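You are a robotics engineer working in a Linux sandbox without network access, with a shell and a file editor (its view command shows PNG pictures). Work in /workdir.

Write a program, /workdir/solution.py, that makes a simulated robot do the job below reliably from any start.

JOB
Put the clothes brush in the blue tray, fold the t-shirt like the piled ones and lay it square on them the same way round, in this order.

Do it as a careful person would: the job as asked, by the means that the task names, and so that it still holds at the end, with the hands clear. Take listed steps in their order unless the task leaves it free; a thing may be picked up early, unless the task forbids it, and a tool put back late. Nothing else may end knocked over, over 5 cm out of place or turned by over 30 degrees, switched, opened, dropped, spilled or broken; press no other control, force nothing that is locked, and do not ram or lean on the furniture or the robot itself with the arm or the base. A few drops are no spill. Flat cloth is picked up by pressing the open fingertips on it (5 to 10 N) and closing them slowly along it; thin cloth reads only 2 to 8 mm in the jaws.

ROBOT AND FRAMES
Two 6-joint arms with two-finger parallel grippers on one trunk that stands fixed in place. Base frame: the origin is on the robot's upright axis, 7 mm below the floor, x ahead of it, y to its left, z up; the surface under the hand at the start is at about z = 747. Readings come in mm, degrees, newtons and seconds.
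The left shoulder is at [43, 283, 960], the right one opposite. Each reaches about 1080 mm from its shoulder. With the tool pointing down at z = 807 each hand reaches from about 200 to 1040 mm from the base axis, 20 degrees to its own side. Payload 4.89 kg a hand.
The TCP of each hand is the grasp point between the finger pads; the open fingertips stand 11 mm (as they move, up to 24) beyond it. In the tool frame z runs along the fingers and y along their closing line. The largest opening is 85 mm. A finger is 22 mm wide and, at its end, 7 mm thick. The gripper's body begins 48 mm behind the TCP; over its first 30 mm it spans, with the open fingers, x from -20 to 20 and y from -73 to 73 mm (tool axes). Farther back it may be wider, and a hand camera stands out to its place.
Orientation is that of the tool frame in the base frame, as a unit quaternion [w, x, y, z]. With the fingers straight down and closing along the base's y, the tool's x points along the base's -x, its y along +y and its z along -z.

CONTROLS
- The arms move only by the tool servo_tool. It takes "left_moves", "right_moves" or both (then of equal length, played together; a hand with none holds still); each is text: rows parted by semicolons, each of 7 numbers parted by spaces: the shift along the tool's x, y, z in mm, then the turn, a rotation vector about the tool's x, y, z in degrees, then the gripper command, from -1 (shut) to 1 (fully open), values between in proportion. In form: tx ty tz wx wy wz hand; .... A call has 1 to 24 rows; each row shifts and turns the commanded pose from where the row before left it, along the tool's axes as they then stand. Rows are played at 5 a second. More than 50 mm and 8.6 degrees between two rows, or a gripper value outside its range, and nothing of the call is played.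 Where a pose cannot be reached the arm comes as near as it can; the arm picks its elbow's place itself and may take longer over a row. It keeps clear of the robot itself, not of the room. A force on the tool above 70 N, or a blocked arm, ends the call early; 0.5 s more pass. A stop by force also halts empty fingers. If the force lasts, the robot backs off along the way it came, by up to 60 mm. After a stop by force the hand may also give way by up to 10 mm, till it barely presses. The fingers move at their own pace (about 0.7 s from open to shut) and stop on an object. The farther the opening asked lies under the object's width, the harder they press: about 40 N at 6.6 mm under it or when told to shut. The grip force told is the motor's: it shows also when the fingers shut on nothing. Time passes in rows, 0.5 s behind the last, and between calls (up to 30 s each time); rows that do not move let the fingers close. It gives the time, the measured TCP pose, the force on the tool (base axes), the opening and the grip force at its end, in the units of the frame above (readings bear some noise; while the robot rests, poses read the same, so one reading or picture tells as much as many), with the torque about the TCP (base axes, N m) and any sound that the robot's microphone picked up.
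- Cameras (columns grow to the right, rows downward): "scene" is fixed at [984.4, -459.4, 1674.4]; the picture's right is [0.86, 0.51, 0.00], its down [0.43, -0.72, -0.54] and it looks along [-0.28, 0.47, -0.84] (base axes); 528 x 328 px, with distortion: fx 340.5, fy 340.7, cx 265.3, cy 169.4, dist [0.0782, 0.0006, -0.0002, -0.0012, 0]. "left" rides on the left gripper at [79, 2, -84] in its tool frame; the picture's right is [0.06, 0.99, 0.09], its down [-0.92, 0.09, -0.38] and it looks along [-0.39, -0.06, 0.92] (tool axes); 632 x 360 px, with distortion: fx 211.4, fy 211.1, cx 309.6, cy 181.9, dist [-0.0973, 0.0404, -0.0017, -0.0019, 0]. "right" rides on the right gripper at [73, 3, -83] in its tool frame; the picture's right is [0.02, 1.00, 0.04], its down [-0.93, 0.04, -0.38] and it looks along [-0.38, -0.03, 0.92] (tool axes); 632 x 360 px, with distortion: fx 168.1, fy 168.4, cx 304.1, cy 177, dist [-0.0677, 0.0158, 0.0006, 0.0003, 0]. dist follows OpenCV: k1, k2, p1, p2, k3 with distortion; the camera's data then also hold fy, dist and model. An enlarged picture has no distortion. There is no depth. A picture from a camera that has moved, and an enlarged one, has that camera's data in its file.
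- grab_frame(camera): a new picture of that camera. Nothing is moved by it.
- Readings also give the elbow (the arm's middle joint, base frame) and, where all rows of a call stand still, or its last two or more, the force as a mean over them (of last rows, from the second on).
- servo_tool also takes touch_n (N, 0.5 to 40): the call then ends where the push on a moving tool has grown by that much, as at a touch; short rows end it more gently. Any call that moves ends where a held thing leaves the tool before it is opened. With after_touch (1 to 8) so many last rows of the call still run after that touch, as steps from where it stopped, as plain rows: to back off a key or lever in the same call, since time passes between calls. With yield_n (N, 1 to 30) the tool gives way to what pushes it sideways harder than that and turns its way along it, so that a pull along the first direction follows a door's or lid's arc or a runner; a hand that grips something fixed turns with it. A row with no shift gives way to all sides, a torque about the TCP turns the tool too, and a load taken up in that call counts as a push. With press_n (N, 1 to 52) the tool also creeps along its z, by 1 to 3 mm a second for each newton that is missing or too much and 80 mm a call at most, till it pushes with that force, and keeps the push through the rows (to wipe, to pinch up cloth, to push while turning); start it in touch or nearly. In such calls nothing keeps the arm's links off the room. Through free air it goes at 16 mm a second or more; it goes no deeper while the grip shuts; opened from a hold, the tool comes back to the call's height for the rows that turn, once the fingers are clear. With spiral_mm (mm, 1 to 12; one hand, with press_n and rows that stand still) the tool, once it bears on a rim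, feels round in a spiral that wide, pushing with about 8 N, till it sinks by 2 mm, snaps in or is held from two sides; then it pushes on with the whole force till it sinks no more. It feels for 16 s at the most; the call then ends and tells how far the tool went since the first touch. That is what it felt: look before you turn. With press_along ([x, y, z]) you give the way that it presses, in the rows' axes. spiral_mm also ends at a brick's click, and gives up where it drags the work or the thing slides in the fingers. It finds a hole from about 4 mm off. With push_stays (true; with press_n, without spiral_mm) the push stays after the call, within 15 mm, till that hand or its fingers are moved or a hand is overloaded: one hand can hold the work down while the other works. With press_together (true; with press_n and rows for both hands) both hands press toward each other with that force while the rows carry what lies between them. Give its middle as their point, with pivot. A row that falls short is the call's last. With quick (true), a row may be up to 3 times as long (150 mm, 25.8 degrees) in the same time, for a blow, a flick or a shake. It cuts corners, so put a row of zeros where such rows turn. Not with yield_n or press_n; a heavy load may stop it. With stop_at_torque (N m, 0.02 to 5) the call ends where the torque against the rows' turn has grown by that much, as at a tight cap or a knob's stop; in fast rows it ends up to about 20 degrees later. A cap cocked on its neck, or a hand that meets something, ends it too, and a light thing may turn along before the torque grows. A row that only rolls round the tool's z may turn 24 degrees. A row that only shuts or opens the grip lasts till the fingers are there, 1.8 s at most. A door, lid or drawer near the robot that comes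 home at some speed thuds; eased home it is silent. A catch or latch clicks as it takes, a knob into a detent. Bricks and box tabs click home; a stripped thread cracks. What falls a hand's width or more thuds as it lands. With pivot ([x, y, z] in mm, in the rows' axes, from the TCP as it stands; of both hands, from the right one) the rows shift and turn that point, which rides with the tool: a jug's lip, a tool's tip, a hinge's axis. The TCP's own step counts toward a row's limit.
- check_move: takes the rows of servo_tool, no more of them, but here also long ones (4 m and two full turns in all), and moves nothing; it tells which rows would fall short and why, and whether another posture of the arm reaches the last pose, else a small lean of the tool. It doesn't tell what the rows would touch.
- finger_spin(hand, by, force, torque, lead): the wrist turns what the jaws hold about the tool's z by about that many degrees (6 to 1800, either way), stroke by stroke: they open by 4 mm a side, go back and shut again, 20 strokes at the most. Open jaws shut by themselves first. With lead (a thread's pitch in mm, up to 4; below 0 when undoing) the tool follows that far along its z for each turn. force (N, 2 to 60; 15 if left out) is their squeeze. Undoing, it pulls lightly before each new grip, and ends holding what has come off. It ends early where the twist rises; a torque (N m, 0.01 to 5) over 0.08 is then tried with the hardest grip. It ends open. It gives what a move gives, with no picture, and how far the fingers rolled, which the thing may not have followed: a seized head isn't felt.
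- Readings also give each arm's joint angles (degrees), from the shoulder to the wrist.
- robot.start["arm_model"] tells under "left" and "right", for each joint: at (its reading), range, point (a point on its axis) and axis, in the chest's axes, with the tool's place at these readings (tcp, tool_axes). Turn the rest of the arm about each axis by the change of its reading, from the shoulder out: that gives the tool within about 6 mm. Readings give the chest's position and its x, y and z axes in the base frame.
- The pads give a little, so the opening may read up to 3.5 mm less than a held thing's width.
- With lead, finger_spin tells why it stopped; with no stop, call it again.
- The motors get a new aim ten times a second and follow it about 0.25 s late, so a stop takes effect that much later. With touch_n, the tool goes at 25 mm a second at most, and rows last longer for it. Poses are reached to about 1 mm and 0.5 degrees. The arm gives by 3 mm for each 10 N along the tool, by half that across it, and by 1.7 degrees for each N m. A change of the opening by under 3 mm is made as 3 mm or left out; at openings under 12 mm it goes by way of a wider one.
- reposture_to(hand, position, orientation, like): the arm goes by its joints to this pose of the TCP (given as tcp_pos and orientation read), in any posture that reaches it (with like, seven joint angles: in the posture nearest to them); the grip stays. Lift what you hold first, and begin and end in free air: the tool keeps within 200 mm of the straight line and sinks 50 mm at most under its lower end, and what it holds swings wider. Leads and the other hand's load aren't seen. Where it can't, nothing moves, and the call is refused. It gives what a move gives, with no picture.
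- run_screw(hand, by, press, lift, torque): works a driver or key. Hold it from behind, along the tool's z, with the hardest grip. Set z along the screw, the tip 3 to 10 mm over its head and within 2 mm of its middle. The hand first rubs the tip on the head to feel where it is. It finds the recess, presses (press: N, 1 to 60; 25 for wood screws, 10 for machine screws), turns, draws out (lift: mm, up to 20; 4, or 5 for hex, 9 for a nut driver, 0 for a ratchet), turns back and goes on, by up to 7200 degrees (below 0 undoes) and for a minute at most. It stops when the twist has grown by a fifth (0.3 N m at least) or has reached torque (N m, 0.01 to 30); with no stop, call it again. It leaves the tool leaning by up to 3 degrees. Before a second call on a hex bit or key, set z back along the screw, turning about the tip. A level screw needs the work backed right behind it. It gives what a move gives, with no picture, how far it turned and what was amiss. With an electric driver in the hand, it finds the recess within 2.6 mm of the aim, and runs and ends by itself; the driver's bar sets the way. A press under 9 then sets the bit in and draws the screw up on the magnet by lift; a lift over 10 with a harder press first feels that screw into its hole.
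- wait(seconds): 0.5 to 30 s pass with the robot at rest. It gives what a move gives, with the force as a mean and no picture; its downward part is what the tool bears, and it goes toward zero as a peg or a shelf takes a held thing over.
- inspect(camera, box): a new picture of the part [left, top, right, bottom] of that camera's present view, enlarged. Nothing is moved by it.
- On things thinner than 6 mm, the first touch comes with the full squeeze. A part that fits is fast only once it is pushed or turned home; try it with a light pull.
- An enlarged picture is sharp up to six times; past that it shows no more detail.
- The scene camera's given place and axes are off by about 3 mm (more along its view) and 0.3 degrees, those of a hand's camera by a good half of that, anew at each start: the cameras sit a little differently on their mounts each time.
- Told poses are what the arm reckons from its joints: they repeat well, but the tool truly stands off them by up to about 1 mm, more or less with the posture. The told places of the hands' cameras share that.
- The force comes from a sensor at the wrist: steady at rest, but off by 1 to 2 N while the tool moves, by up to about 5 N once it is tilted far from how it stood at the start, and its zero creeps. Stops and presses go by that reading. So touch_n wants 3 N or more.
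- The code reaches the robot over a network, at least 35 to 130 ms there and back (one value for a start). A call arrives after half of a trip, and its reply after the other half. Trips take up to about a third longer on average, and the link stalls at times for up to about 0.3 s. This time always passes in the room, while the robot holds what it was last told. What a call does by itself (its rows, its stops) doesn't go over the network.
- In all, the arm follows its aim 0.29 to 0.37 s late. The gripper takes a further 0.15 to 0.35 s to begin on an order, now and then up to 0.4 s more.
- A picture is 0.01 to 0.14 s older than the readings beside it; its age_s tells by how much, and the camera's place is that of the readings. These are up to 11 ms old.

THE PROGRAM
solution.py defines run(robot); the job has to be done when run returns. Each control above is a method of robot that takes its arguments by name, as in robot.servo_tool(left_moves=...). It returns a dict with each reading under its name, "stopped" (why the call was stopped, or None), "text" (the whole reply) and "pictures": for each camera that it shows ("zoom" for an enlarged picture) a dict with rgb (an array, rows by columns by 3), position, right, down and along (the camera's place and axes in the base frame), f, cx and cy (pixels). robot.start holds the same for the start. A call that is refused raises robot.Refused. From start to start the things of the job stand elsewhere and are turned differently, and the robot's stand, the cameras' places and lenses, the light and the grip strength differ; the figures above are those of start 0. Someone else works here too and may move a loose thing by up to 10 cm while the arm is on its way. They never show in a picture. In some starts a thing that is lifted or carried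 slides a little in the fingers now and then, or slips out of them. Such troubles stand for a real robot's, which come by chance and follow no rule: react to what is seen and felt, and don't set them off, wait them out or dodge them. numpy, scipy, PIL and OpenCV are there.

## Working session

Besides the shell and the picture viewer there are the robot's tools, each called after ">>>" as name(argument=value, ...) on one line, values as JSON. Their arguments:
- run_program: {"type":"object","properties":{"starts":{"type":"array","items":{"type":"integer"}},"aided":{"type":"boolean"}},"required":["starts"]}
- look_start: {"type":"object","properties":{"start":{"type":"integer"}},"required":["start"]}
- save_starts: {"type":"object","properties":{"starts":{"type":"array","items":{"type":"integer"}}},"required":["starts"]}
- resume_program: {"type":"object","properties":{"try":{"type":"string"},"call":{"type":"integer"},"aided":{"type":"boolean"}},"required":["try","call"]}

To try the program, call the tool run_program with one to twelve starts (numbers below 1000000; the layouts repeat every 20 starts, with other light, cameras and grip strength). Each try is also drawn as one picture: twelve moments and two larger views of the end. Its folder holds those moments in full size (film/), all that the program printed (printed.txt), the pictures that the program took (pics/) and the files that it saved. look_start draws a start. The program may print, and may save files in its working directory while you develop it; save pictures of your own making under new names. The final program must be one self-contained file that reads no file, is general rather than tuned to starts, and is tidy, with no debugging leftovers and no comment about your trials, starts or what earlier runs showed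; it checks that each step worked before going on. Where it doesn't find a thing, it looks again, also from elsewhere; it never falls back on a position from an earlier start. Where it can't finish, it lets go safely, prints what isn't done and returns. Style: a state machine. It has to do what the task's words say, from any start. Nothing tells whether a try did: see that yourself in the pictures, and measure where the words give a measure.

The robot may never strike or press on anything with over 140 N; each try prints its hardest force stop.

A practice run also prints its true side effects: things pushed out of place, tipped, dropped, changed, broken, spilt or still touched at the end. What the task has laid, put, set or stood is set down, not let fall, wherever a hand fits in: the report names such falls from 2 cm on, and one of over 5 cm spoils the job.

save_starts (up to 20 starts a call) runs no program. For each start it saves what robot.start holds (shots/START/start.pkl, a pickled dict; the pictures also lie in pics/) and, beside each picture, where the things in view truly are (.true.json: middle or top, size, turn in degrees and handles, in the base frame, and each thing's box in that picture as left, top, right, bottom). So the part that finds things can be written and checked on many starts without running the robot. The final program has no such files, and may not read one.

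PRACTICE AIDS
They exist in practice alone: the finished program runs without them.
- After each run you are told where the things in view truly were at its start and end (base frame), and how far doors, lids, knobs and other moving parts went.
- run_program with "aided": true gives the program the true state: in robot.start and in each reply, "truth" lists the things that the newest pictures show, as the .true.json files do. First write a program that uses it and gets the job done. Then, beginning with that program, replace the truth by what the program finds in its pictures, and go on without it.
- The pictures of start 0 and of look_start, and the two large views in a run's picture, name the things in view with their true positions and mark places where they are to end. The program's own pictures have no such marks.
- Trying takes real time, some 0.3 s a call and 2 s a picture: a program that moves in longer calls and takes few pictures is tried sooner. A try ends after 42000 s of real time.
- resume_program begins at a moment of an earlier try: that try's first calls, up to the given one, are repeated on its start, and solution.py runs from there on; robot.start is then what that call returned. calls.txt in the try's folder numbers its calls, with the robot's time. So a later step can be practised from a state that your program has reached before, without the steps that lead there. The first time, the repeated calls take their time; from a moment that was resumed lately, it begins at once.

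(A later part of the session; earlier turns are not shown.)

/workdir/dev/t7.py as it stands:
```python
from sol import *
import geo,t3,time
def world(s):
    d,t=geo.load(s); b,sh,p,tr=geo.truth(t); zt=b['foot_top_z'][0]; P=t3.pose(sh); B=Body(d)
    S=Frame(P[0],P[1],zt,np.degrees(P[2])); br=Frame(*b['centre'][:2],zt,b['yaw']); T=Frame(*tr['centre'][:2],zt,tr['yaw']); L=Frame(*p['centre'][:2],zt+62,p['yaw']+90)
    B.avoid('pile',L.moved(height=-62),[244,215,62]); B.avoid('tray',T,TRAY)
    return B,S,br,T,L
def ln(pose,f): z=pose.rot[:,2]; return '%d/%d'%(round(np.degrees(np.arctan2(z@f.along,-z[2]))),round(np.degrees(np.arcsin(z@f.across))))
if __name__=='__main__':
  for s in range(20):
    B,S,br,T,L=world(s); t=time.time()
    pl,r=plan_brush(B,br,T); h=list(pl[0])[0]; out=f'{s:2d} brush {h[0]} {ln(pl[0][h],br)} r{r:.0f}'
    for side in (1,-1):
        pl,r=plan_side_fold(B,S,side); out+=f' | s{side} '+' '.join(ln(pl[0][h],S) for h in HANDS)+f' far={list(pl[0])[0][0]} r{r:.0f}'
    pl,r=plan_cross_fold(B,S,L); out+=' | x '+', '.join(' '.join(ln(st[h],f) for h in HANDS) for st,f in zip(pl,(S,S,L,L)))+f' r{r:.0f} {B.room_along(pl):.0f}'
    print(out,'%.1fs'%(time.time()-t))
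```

View /workdir/start0/pics/000_scene.png

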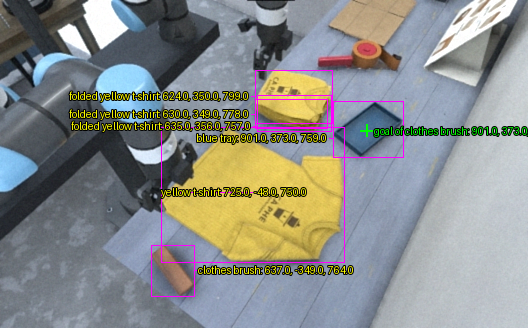

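```bash
cd /workdir && cat dev/xlib.py dev/e2.py dev/e3.py; cat runs/003_start14/printed.txt | head -50; cd dev && python3 t7.py
```

```text
import time, pickle
import numpy as np, cv2
from scipy.spatial.transform import Rotation as Rot
HANDS=('left','right')
def down(yaw=0., lean=0., toward=0.):
    R=Rot.from_euler('z',yaw,degrees=True).as_matrix()@np.diag([-1.,1,-1])
    a=np.radians(toward)
    return Rot.from_rotvec(np.radians(lean)*np.array([np.sin(a),-np.cos(a),0])).as_matrix()@R
def G(mm): return float(np.clip(mm/42.5-1,-1,1))
class Rig:
    def __init__(s,robot):
        s.r=robot; s.last=dict(robot.start); s.t0=time.time(); s.n=0
        if 'left_tcp_pos' not in s.last: s.last.update(robot.wait(seconds=0.5))
        s.g={h:(-1. if s.last[h+'_finger_gap']<12 or s.last[h+'_gripper_force']>10 else G(s.last[h+'_finger_gap'])) for h in HANDS}
    def pos(s,h): return np.array(s.last[h+'_tcp_pos'],float)
    def rot(s,h):
        w,x,y,z=s.last[h+'_orientation']; return Rot.from_quat([x,y,z,w]).as_matrix()
    def log(s,tag,rep):
        s.n+=1
        print(f"#{s.n} {tag} t={s.last.get('time')} real={time.time()-s.t0:.0f}",*[f"| {h[0]} {s.last[h+'_tcp_pos']} F{s.last[h+'_contact_force']} gap {s.last[h+'_finger_gap']} gf {s.last[h+'_gripper_force']}" for h in HANDS], rep.get('stopped') or '',flush=True)
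    def play(s,paths,tag='',**kw):
        """paths: hand -> list of (p,R,g), one a row"""
        n=len(next(iter(paths.values()))); rep=None
        for i in range(0,n,24):
            args={}
            for h,path in paths.items():
                p,R=s.pos(h),s.rot(h); rows=[]
                for q,Q,g in path[i:i+24]:
                    t=R.T@(q-p); w=Rot.from_matrix(R.T@Q).as_rotvec(degrees=True)
                    rows.append(' '.join(f'{v:.3f}' for v in (*t,*w,g))); p,R=q,Q; s.g[h]=g
                args[h+'_moves']='; '.join(rows)
            rep=s.r.servo_tool(**args,**kw); s.last.update(rep); s.log(tag,rep)
            if rep['stopped']: break
        return rep
    def move(s,tag='',step=40.,turn=7.5,hold=0,left=None,right=None,**kw):
        """each hand: list of waypoints (p,R,g), None keeps"""
        way={h:(w if isinstance(w,list) else [w]) for h,w in (('left',left),('right',right)) if w is not None}
        cur={h:(s.pos(h),s.rot(h),s.g[h]) for h in way}; paths={h:[] for h in way}
        for k in range(len(next(iter(way.values())))):
            nxt={h:tuple(c if v is None else v for c,v in zip(cur[h],way[h][k])) for h in way}
            rv={h:Rot.from_matrix(cur[h][1].T@nxt[h][1]).as_rotvec() for h in way}
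            n=int(np.ceil(max(1,*[max(np.linalg.norm(np.array(nxt[h][0])-cur[h][0])/step,np.degrees(np.linalg.norm(rv[h]))/turn) for h in way])))
            for h in way:
                for i in range(1,n+1):
                    paths[h].append((cur[h][0]+(np.array(nxt[h][0])-cur[h][0])*i/n,cur[h][1]@Rot.from_rotvec(rv[h]*i/n).as_matrix(),nxt[h][2]))
            cur={h:paths[h][-1] for h in way}
        for h in way: paths[h]+=[paths[h][-1]]*hold
        return s.play(paths,tag,**kw)
    def grip(s,hands,gs,tag='grip',**kw):
        return s.play({h:[(s.pos(h),s.rot(h),g) for g in gs] for h in hands},tag,**kw)
    def pic(s,cam,tag='',box=None):
        rep=s.r.inspect(camera=cam,box=box) if box is not None else s.r.grab_frame(camera=cam)
        s.n+=1; print(f'#{s.n} pic {cam} {tag} real={time.time()-s.t0:.0f}')
        for t in s.things(rep):
            if t['name']=='yellow t-shirt': print('    ',{k:v for k,v in t.items() if k not in('name','box')})
        return rep
    def things(s,rep):
        t=rep.get('truth') or []
        return t['things'] if isinstance(t,dict) and 'things' in t else t
    def zoom(s,c,r,tag=''):
        pic=s.scene
        d=np.array(c)-pic['position']; z=d@pic['along']
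        u=pic['f']*(d@pic['right'])/z+pic['cx']; v=pic['f']*(d@pic['down'])/z+pic['cy']; k=pic['f']*r/z
        return s.pic('scene',tag,[int(max(0,u-1.3*k)),int(max(0,v-k)),int(min(528,u+1.3*k)),int(min(328,v+k))])
def run(robot):
    r=Rig(robot); r.scene=robot.grab_frame(camera='scene')['pictures']['scene']
    zt=730.
    hl,hr=np.array([322,127.]),np.array([316,-237.]); o=(hl+hr)/2; v=(hl-hr)/np.linalg.norm(hl-hr); u=np.array([v[1],-v[0]])
    o=o-16*v
    yaw=np.degrees(np.arctan2(u[1],u[0]))
    P=lambda a,b,h:np.array([*(o+a*u+b*v),zt+h])
    R=down(yaw)
    r.move('swap',left=[(P(100,250,200),R,G(30)),(P(440,250,200),R,None),(P(440,107,120),R,None)],right=[(P(400,-200,200),R,G(30)),(P(25,-150,200),R,None),(P(25,107,120),R,None)],step=48)
    r.move('low',left=(P(440,107,28),R,None),right=(P(25,107,28),R,None),step=30,hold=1)
    rep=r.grip(HANDS,[G(30)]*3+[G(x) for x in (15,0)],press_n=7)
    r.move('lift',left=(P(440,-63,205),R,None),right=(P(25,-63,205),R,None),step=35)
    r.zoom(P(245,0,50),330); r.pic('right')
    r.move('lay',left=(P(440,107,30),R,None),right=(P(25,107,30),R,None),step=30)
    r.move('up',left=[(None,None,G(30)),(P(440,107,150),R,None)],right=[(None,None,G(30)),(P(25,107,150),R,None)])
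    r.zoom(P(245,0,50),330); r.pic('left');r.pic('right')
    o=o+13*v
    RL=down(yaw-90,20,yaw-90); RR=down(yaw+90,20,yaw+90)
    r.move('swap',left=[(P(440,250,200),R,G(40)),(P(245,200,200),RL,None),(P(245,80,100),RL,None)],right=[(P(25,-200,200),R,G(40)),(P(245,-200,200),RR,None),(P(245,-80,100),RR,None)],step=48)
    r.zoom(P(245,0,50),330); r.pic('left');r.pic('right')
    r.move('low',left=(P(245,85,32),RL,None),right=(P(245,-85,32),RR,None),step=30,hold=1)
    rep=r.grip(HANDS,[G(40)]*4+[G(x) for x in (20,0)],press_n=8)
    r.pic('left');r.pic('right')
    r.move('lift',left=(P(245,85,370),RL,None),right=(P(245,-85,370),RR,None),step=35)
    r.zoom(P(245,0,200),330); r.pic('left');r.pic('right')
    o=np.array([481,343.]); yaw=-9; u=np.array([np.cos(np.radians(yaw)),np.sin(np.radians(yaw))]); v=np.array([-u[1],u[0]]); zt=792
    RL=down(yaw-90,20,yaw-90); RR=down(yaw+90,20,yaw+90)
    r.move('carry',left=(P(115,85,300),RL,None),right=(P(115,-85,300),RR,None),step=30)
    r.zoom(P(50,0,120),230)
    r.move('lay',left=[(P(115,85,255),RL,None),(P(0,85,140),RL,None)],right=[(P(115,-85,255),RR,None),(P(0,-85,140),RR,None)],step=25)
    r.zoom(P(0,0,70),230)
    r.move('lay',left=[(P(-120,85,35),RL,None)],right=[(P(-120,-85,35),RR,None)],step=25)
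    r.move('up',left=[(None,None,G(30)),(P(-130,120,200),RL,None)],right=[(None,None,G(30)),(P(-130,-120,200),RR,None)])
    r.zoom(P(0,0,0),170); r.pic('left');r.pic('right')
def run(robot):
    r=Rig(robot)
    rep=r.move('survey',left=([480,200,1250],down(0),1.),right=([480,-200,1250],down(0),1.),step=48)
    pics=[r.pic(c)['pictures'][c] for c in ('left','right','scene')]
    rep=robot.check_move(left_moves='0 -200 300 0 0 0 1; 0 -200 0 0 0 0 1',right_moves='0 0 300 0 0 0 1; 0 0 0 0 0 0 1'); print({k:v for k,v in rep.items()})
    rep=robot.check_move(left_moves='-600 0 300 0 0 0 1'); print({k:v for k,v in rep.items()})
    rep=robot.check_move(left_moves='-100 0 300 0 0 0 1'); print({k:v for k,v in rep.items()})
    z=r.pic('right',box=[200,0,520,180])['pictures']['zoom']; print({k:(v.shape if k=='rgb' else v) for k,v in z.items()})
    z=r.pic('right',box=[200,20,400,220])['pictures']['zoom']; print({k:(v.shape if k=='rgb' else v) for k,v in z.items()})
    print({k:(v.shape if k=='rgb' else v) for k,v in pics[1].items()})
    import os; print(os.getcwd(),os.listdir('.'),os.cpu_count(),time.time())
#1 swap t=37.6 real=4 | l [761.1, 26.9, 851.3] F[0.0, 0.2, 0.3] gap 30.4 gf 0.1 | r [344.5, 34.3, 850.7] F[0.1, -0.9, 0.0] gap 30.0 gf 0.0 
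#2 low t=39.4 real=9 | l [760.8, 29.2, 758.1] F[0.1, -0.3, 0.7] gap 30.4 gf 0.1 | r [345.3, 35.1, 757.3] F[-0.2, -0.2, 0.4] gap 30.0 gf 0.1 
#3 grip t=46.5 real=86 | l [761.3, 28.9, 756.4] F[-0.7, -1.2, 7.0] gap 5.2 gf 6.2 | r [346.0, 36.4, 756.6] F[0.1, -1.1, 7.0] gap 5.6 gf 4.0 
#4 lift t=49.7 real=138 | l [757.3, -141.6, 929.7] F[-0.8, 0.2, -0.3] gap 4.4 gf 3.8 | r [342.9, -135.3, 931.4] F[-0.2, 0.4, -0.1] gap 3.2 gf 35.7 
#5 pic scene  real=139
     {'centre': [577.0, -136.0, 803.0], 'corners': [[321.0, -113.0, 737.0], [325.0, -170.0, 742.0], [781.0, -185.0, 742.0], [815.0, -150.0, 753.0]], 'top_z': 916.0, 'own_corners': [[317.0, -118.0, 842.0], [321.0, -123.0, 732.0], [701.0, -33.0, 732.0], [709.0, -114.0, 753.0]], 'lies_open': 0.23, 'neck': [798.0, -144.0, 811.0]}
#6 pic right  real=141
     {'centre': [577.0, -136.0, 803.0], 'corners': [[318.0, -116.0, 853.0], [325.0, -170.0, 742.0], [781.0, -185.0, 742.0], [815.0, -150.0, 753.0]], 'top_z': 916.0, 'own_corners': [[317.0, -117.0, 842.0], [321.0, -123.0, 732.0], [701.0, -33.0, 732.0], [709.0, -113.0, 753.0]], 'lies_open': 0.23, 'neck': [798.0, -144.0, 811.0]}
#7 lay t=52.4 real=189 | l [760.2, 28.4, 760.7] F[0.2, -1.5, 2.4] gap 4.8 gf 4.4 | r [343.8, 35.5, 760.7] F[0.4, -1.3, 1.3] gap 2.8 gf 35.6 
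#8 up t=54.5 real=207 | l [760.6, 28.4, 879.2] F[0.1, -0.1, -0.6] gap 29.6 gf 0.1 | r [346.4, 35.5, 880.1] F[-0.3, 0.3, -0.7] gap 30.0 gf 0.0 
#9 pic scene  real=207
     {'centre': [578.0, -66.0, 736.0], 'corners': [[323.0, 43.0, 734.0], [324.0, -168.0, 743.0], [782.0, -177.0, 745.0], [787.0, 33.0, 742.0]], 'top_z': 757.0, 'own_corners': [[322.0, -13.0, 732.0], [321.0, -123.0, 732.0], [701.0, -32.0, 731.0], [706.0, -106.0, 735.0]], 'lies_open': 0.57, 'neck': [798.0, -68.0, 732.0]}
#10 pic left  real=208
     {'centre': [578.0, -66.0, 736.0], 'corners': [[323.0, 43.0, 734.0], [324.0, -168.0, 743.0], [782.0, -177.0, 745.0], [787.0, 33.0, 742.0]], 'top_z': 757.0, 'own_corners': [[322.0, -13.0, 732.0], [321.0, -123.0, 732.0], [701.0, -32.0, 731.0], [706.0, -106.0, 735.0]], 'lies_open': 0.57, 'neck': [798.0, -68.0, 732.0]}
#11 pic right  real=208
     {'centre': [578.0, -66.0, 736.0], 'corners': [[323.0, 43.0, 734.0], [324.0, -168.0, 743.0], [782.0, -177.0, 745.0], [787.0, 33.0, 742.0]], 'top_z': 757.0, 'own_corners': [[322.0, -13.0, 732.0], [321.0, -123.0, 732.0], [701.0, -32.0, 731.0], [706.0, -106.0, 735.0]], 'lies_open': 0.57, 'neck': [798.0, -68.0, 732.0]}
#12 swap t=60.3 real=211 | l [565.1, 18.6, 830.6] F[-0.1, -0.1, 0.4] gap 39.6 gf 0.0 | r [561.8, -142.3, 830.3] F[-0.4, -0.7, 1.4] gap 40.0 gf 0.1 
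#13 pic scene  real=212
     {'centre': [578.0, -66.0, 736.0], 'corners': [[323.0, 43.0, 734.0], [324.0, -168.0, 743.0], [782.0, -177.0, 745.0], [787.0, 33.0, 742.0]], 'top_z': 757.0, 'own_corners': [[322.0, -13.0, 732.0], [321.0, -123.0, 732.0], [701.0, -32.0, 731.0], [706.0, -106.0, 735.0]], 'lies_open': 0.57, 'neck': [798.0, -68.0, 732.0]}
#14 pic left  real=212
     {'centre': [578.0, -66.0, 736.0], 'corners': [[323.0, 43.0, 734.0], [324.0, -168.0, 743.0], [782.0, -177.0, 745.0], [787.0, 33.0, 742.0]], 'top_z': 757.0, 'own_corners': [[322.0, -13.0, 732.0], [321.0, -123.0, 732.0], [701.0, -32.0, 731.0], [706.0, -106.0, 735.0]], 'lies_open': 0.57, 'neck': [798.0, -68.0, 732.0]}
#15 pic right  real=213
     {'centre': [578.0, -66.0, 736.0], 'corners': [[323.0, 43.0, 734.0], [324.0, -168.0, 743.0], [782.0, -177.0, 745.0], [787.0, 33.0, 742.0]], 'top_z': 757.0, 'own_corners': [[322.0, -13.0, 732.0], [321.0, -123.0, 732.0], [701.0, -32.0, 731.0], [706.0, -106.0, 735.0]], 'lies_open': 0.57, 'neck': [798.0, -68.0, 732.0]}
#16 low t=62.1 real=218 | l [565.9, 22.6, 762.2] F[0.1, -0.5, 1.0] gap 40.0 gf 0.0 | r [562.7, -147.8, 762.7] F[-0.4, -0.2, 2.1] gap 40.0 gf 0.1 
#17 grip t=65.8 real=261 | l [566.2, 20.3, 759.7] F[-0.7, -0.5, 9.6] gap 7.2 gf 21.0 | r [563.3, -145.4, 760.6] F[-0.1, -0.1, 8.2] gap 6.4 gf 20.4 
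#18 pic left  real=263
     {'centre': [575.0, -66.0, 737.0], 'corners': [[339.0, 49.0, 737.0], [345.0, -171.0, 733.0], [763.0, -178.0, 745.0], [766.0, 40.0, 738.0]], 'top_z': 757.0, 'own_corners': [[335.0, -7.0, 732.0], [340.0, -128.0, 732.0], [686.0, -32.0, 731.0], [690.0, -107.0, 735.0]], 'lies_open': 0.53, 'neck': [781.0, -69.0, 732.0]}
#19 pic right  real=265
     {'centre': [575.0, -66.0, 737.0], 'corners': [[339.0, 49.0, 737.0], [345.0, -171.0, 733.0], [763.0, -178.0, 745.0], [766.0, 40.0, 738.0]], 'top_z': 757.0, 'own_corners': [[335.0, -7.0, 732.0], [340.0, -128.0, 732.0], [686.0, -32.0, 731.0], [690.0, -107.0, 735.0]], 'lies_open': 0.53, 'neck': [781.0, -69.0, 732.0]}
#20 lift t=68.7 real=301 | l [564.8, 21.8, 1096.4] F[0.1, -0.5, -0.5] gap 6.8 gf 20.0 | r [564.5, -146.1, 1096.5] F[-0.8, -0.1, 0.5] gap 6.4 gf 19.1 
#21 pic scene  real=302
     {'centre': [568.0, -64.0, 969.0], 'corners': [[526.0, 44.0, 852.0], [529.0, -167.0, 848.0], [625.0, -173.0, 883.0], [624.0, 45.0, 880.0]], 'top_z': 1089.0, 'own_corners': [[558.0, 12.0, 840.0], [569.0, -148.0, 840.0], [555.0, -57.0, 919.0], [567.0, -57.0, 909.0]], 'lies_open': 0.11, 'neck': [600.0, -69.0, 856.0]}
#22 pic left  real=304
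     {'centre': [568.0, -64.0, 969.0], 'corners': [[528.0, 45.0, 852.0], [534.0, -167.0, 847.0], [624.0, -174.0, 883.0], [624.0, 45.0, 880.0]], 'top_z': 1089.0, 'own_corners': [[560.0, 13.0, 840.0], [572.0, -147.0, 840.0], [555.0, -57.0, 919.0], [568.0, -56.0, 909.0]], 'lies_open': 0.11, 'neck': [601.0, -69.0, 856.0]}
#23 pic right  real=306
     {'centre': [568.0, -64.0, 969.0], 'corners': [[526.0, 45.0, 852.0], [533.0, -165.0, 847.0], [621.0, -173.0, 882.0], [622.0, 45.0, 880.0]], 'top_z': 1089.0, 'own_corners': [[557.0, 12.0, 840.0], [571.0, -147.0, 840.0], [554.0, -57.0, 919.0], [567.0, -56.0, 909.0]], 'lies_open': 0.1, 'neck': [597.0, -69.0, 855.0]}
#24 carry t=73.2 real=351 | l [609.5, 409.1, 1091.4] F[0.6, -1.4, -0.5] gap 6.8 gf 20.2 | r [583.3, 240.2, 1092.2] F[-0.5, 0.1, 0.8] gap 6.4 gf 19.3 
#25 pic scene  real=352
     {'centre': [597.0, 322.0, 964.0], 'corners': [[544.0, 225.0, 843.0], [635.0, 207.0, 877.0], [667.0, 422.0, 873.0], [576.0, 442.0, 844.0]], 'top_z': 1084.0, 'own_corners': [[595.0, 402.0, 834.0], [585.0, 238.0, 835.0], [584.0, 330.0, 914.0], [596.0, 330.0, 903.0]], 'lies_open': 0.1, 'neck': [624.0, 313.0, 850.0]}
#26 lay t=76.7 real=396 | l [495.1, 426.7, 933.2] F[0.6, -0.4, 0.2] gap 6.8 gf 18.9 | r [468.1, 260.4, 931.2] F[0.0, -0.3, 1.0] gap 6.4 gf 19.4 
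#27 pic scene  real=398
     {'centre': [524.0, 335.0, 832.0], 'corners': [[456.0, 236.0, 886.0], [586.0, 206.0, 777.0], [617.0, 444.0, 785.0], [487.0, 452.0, 892.0]], 'top_z': 926.0, 'own_corners': [[596.0, 405.0, 794.0], [581.0, 225.0, 771.0], [541.0, 334.0, 797.0], [549.0, 330.0, 799.0]], 'lies_open': 0.2, 'neck': [607.0, 315.0, 755.0]}
#28 lay t=78.9 real=435 | l [376.0, 445.4, 827.4] F[1.5, -1.2, 3.8] gap 7.2 gf 19.8 | r [349.4, 278.0, 828.6] F[1.1, -0.4, 4.5] gap 6.4 gf 20.1 
#29 up t=81.5 real=468 | l [371.3, 482.4, 991.3] F[0.4, -0.4, -0.1] gap 30.0 gf 0.0 | r [334.1, 244.8, 990.9] F[-0.5, -0.5, 0.9] gap 30.4 gf 0.0 
#30 pic scene  real=468
     {'centre': [460.0, 344.0, 804.0], 'corners': [[335.0, 253.0, 808.0], [554.0, 214.0, 797.0], [585.0, 444.0, 793.0], [370.0, 467.0, 802.0]], 'top_z': 829.0, 'own_corners': [[559.0, 406.0, 813.0], [561.0, 223.0, 799.0], [513.0, 336.0, 798.0], [518.0, 333.0, 800.0]], 'lies_open': 0.31, 'neck': [573.0, 324.0, 794.0]}
#31 pic left  real=469
     {'centre': [460.0, 344.0, 804.0], 'corners': [[335.0, 253.0, 808.0], [554.0, 214.0, 797.0], [585.0, 444.0, 793.0], [370.0, 467.0, 802.0]], 'top_z': 829.0, 'own_corners': [[559.0, 406.0, 813.0], [561.0, 223.0, 799.0], [513.0, 336.0, 798.0], [518.0, 333.0, 800.0]], 'lies_open': 0.31, 'neck': [573.0, 324.0, 794.0]}
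#32 pic right  real=470
     {'centre': [460.0, 344.0, 804.0], 'corners': [[335.0, 253.0, 808.0], [554.0, 214.0, 797.0], [585.0, 444.0, 793.0], [370.0, 467.0, 802.0]], 'top_z': 829.0, 'own_corners': [[559.0, 406.0, 813.0], [561.0, 223.0, 799.0], [513.0, 336.0, 798.0], [518.0, 333.0, 800.0]], 'lies_open': 0.31, 'neck': [573.0, 324.0, 794.0]}
 0 brush l 28/0 r41 | s1 0/0 30/4 far=r r62 | s-1 0/0 16/0 far=r r72 | x 0/-15 0/20, 0/-15 0/20, 15/-15 45/20, 20/-15 20/20 r58 58 0.6s
 1 brush l 0/0 r90 | s1 0/0 0/0 far=l r55 | s-1 0/0 8/0 far=r r56 | x 0/-15 0/20, 0/-15 0/20, 0/-15 0/20, -10/-15 -30/20 r65 65 0.1s
 2 brush l 10/0 r89 | s1 0/0 0/0 far=l r69 | s-1 0/0 0/0 far=r r62 | x 0/-15 0/20, 0/-15 0/20, 0/-15 15/20, 0/-15 20/20 r64 64 0.0s
 3 brush l 28/0 r51 | s1 8/0 0/0 far=l r58 | s-1 0/0 0/0 far=r r58 | x 0/-15 0/20, 0/-15 0/20, 0/-15 15/20, 0/-15 20/20 r59 59 0.1s
 4 brush l -10/0 r71 | s1 0/0 0/0 far=l r77 | s-1 0/0 0/0 far=r r82 | x 0/-15 0/20, 0/-15 0/20, 0/-15 0/20, -10/-15 10/20 r59 59 0.1s
 5 brush l 0/0 r90 | s1 0/0 0/0 far=l r90 | s-1 0/0 0/0 far=r r90 | x 0/-25 0/44, 0/-25 0/44, 0/-25 0/44, -10/-25 -30/44 r30 19 0.5s
 6 brush l 10/0 r61 | s1 0/0 0/0 far=l r91 | s-1 0/0 0/0 far=r r67 | x 0/-15 0/20, 0/-15 0/20, 0/-15 0/20, 0/-15 0/20 r61 61 0.1s
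 7 brush l 0/0 r90 | s1 0/0 0/0 far=l r75 | s-1 0/0 0/0 far=r r75 | x 0/-15 0/20, 0/-15 0/20, 0/-15 0/20, -10/-15 -10/20 r63 63 0.1s
 8 brush l 0/0 r77 | s1 0/0 0/0 far=l r94 | s-1 0/0 0/0 far=r r61 | x 0/-15 0/20, 0/-15 0/20, 0/-15 30/20, 0/-15 20/20 r65 65 0.0s
 9 brush l 0/0 r90 | s1 0/0 0/0 far=l r96 | s-1 0/0 0/0 far=r r89 | x 0/-15 0/20, 0/-15 0/20, 15/-15 45/20, -10/-15 0/20 r57 57 0.1s
10 brush l 0/0 r90 | s1 0/0 0/0 far=l r85 | s-1 0/0 0/0 far=r r81 | x 0/-5 0/20, 0/-5 0/20, 0/-5 0/20, -30/-5 -30/20 r38 38 0.5s
11 brush l 0/0 r90 | s1 0/0 0/0 far=l r88 | s-1 0/0 0/0 far=r r69 | x 0/-15 0/20, 0/-15 0/20, 0/-15 0/20, -20/-15 -30/20 r56 56 0.1s
12 brush l 10/0 r61 | s1 8/0 0/0 far=l r77 | s-1 0/0 0/0 far=r r59 | x 0/-15 0/20, 0/-15 0/20, 15/-15 45/20, -10/-15 20/20 r65 65 0.1s
13 brush l 0/0 r90 | s1 0/0 0/0 far=l r71 | s-1 0/0 0/0 far=r r98 | x 0/-15 0/20, 0/-15 0/20, 0/-15 0/20, -20/-15 -20/20 r59 59 0.1s
14 brush l 0/0 r90 | s1 0/0 0/0 far=l r89 | s-1 0/0 0/0 far=r r73 | x 0/-15 0/20, 0/-15 0/20, 0/-15 0/20, 10/-15 10/20 r69 69 0.0s
15 brush l 10/0 r76 | s1 8/0 0/0 far=l r59 | s-1 0/0 0/0 far=r r77 | x 0/-15 0/20, 0/-15 0/20, 0/-15 30/20, 20/-15 20/20 r58 58 0.1s
16 brush l 0/0 r90 | s1 0/0 0/0 far=l r75 | s-1 0/0 0/0 far=r r76 | x 0/-15 0/20, 0/-15 0/20, 0/-15 30/20, 10/-15 20/20 r60 60 0.0s
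17 brush l 28/0 r58 | s1 8/0 0/0 far=l r58 | s-1 0/0 0/0 far=r r59 | x 0/-15 0/20, 0/-15 0/20, 0/-15 0/20, 0/-15 20/20 r63 63 0.1s
18 brush r -28/0 r60 | s1 24/0 -8/0 far=l r64 | s-1 -8/0 0/0 far=r r59 | x 0/-15 0/20, 0/-15 0/20, 0/-15 15/20, 10/-15 20/20 r85 85 0.2s
19 brush l 28/0 r-14 | s1 0/0 24/0 far=r r74 | s-1 0/0 16/0 far=r r62 | x 0/-15 0/20, 0/-15 0/20, 15/-15 45/20, 10/-15 20/20 r72 72 0.4s
```

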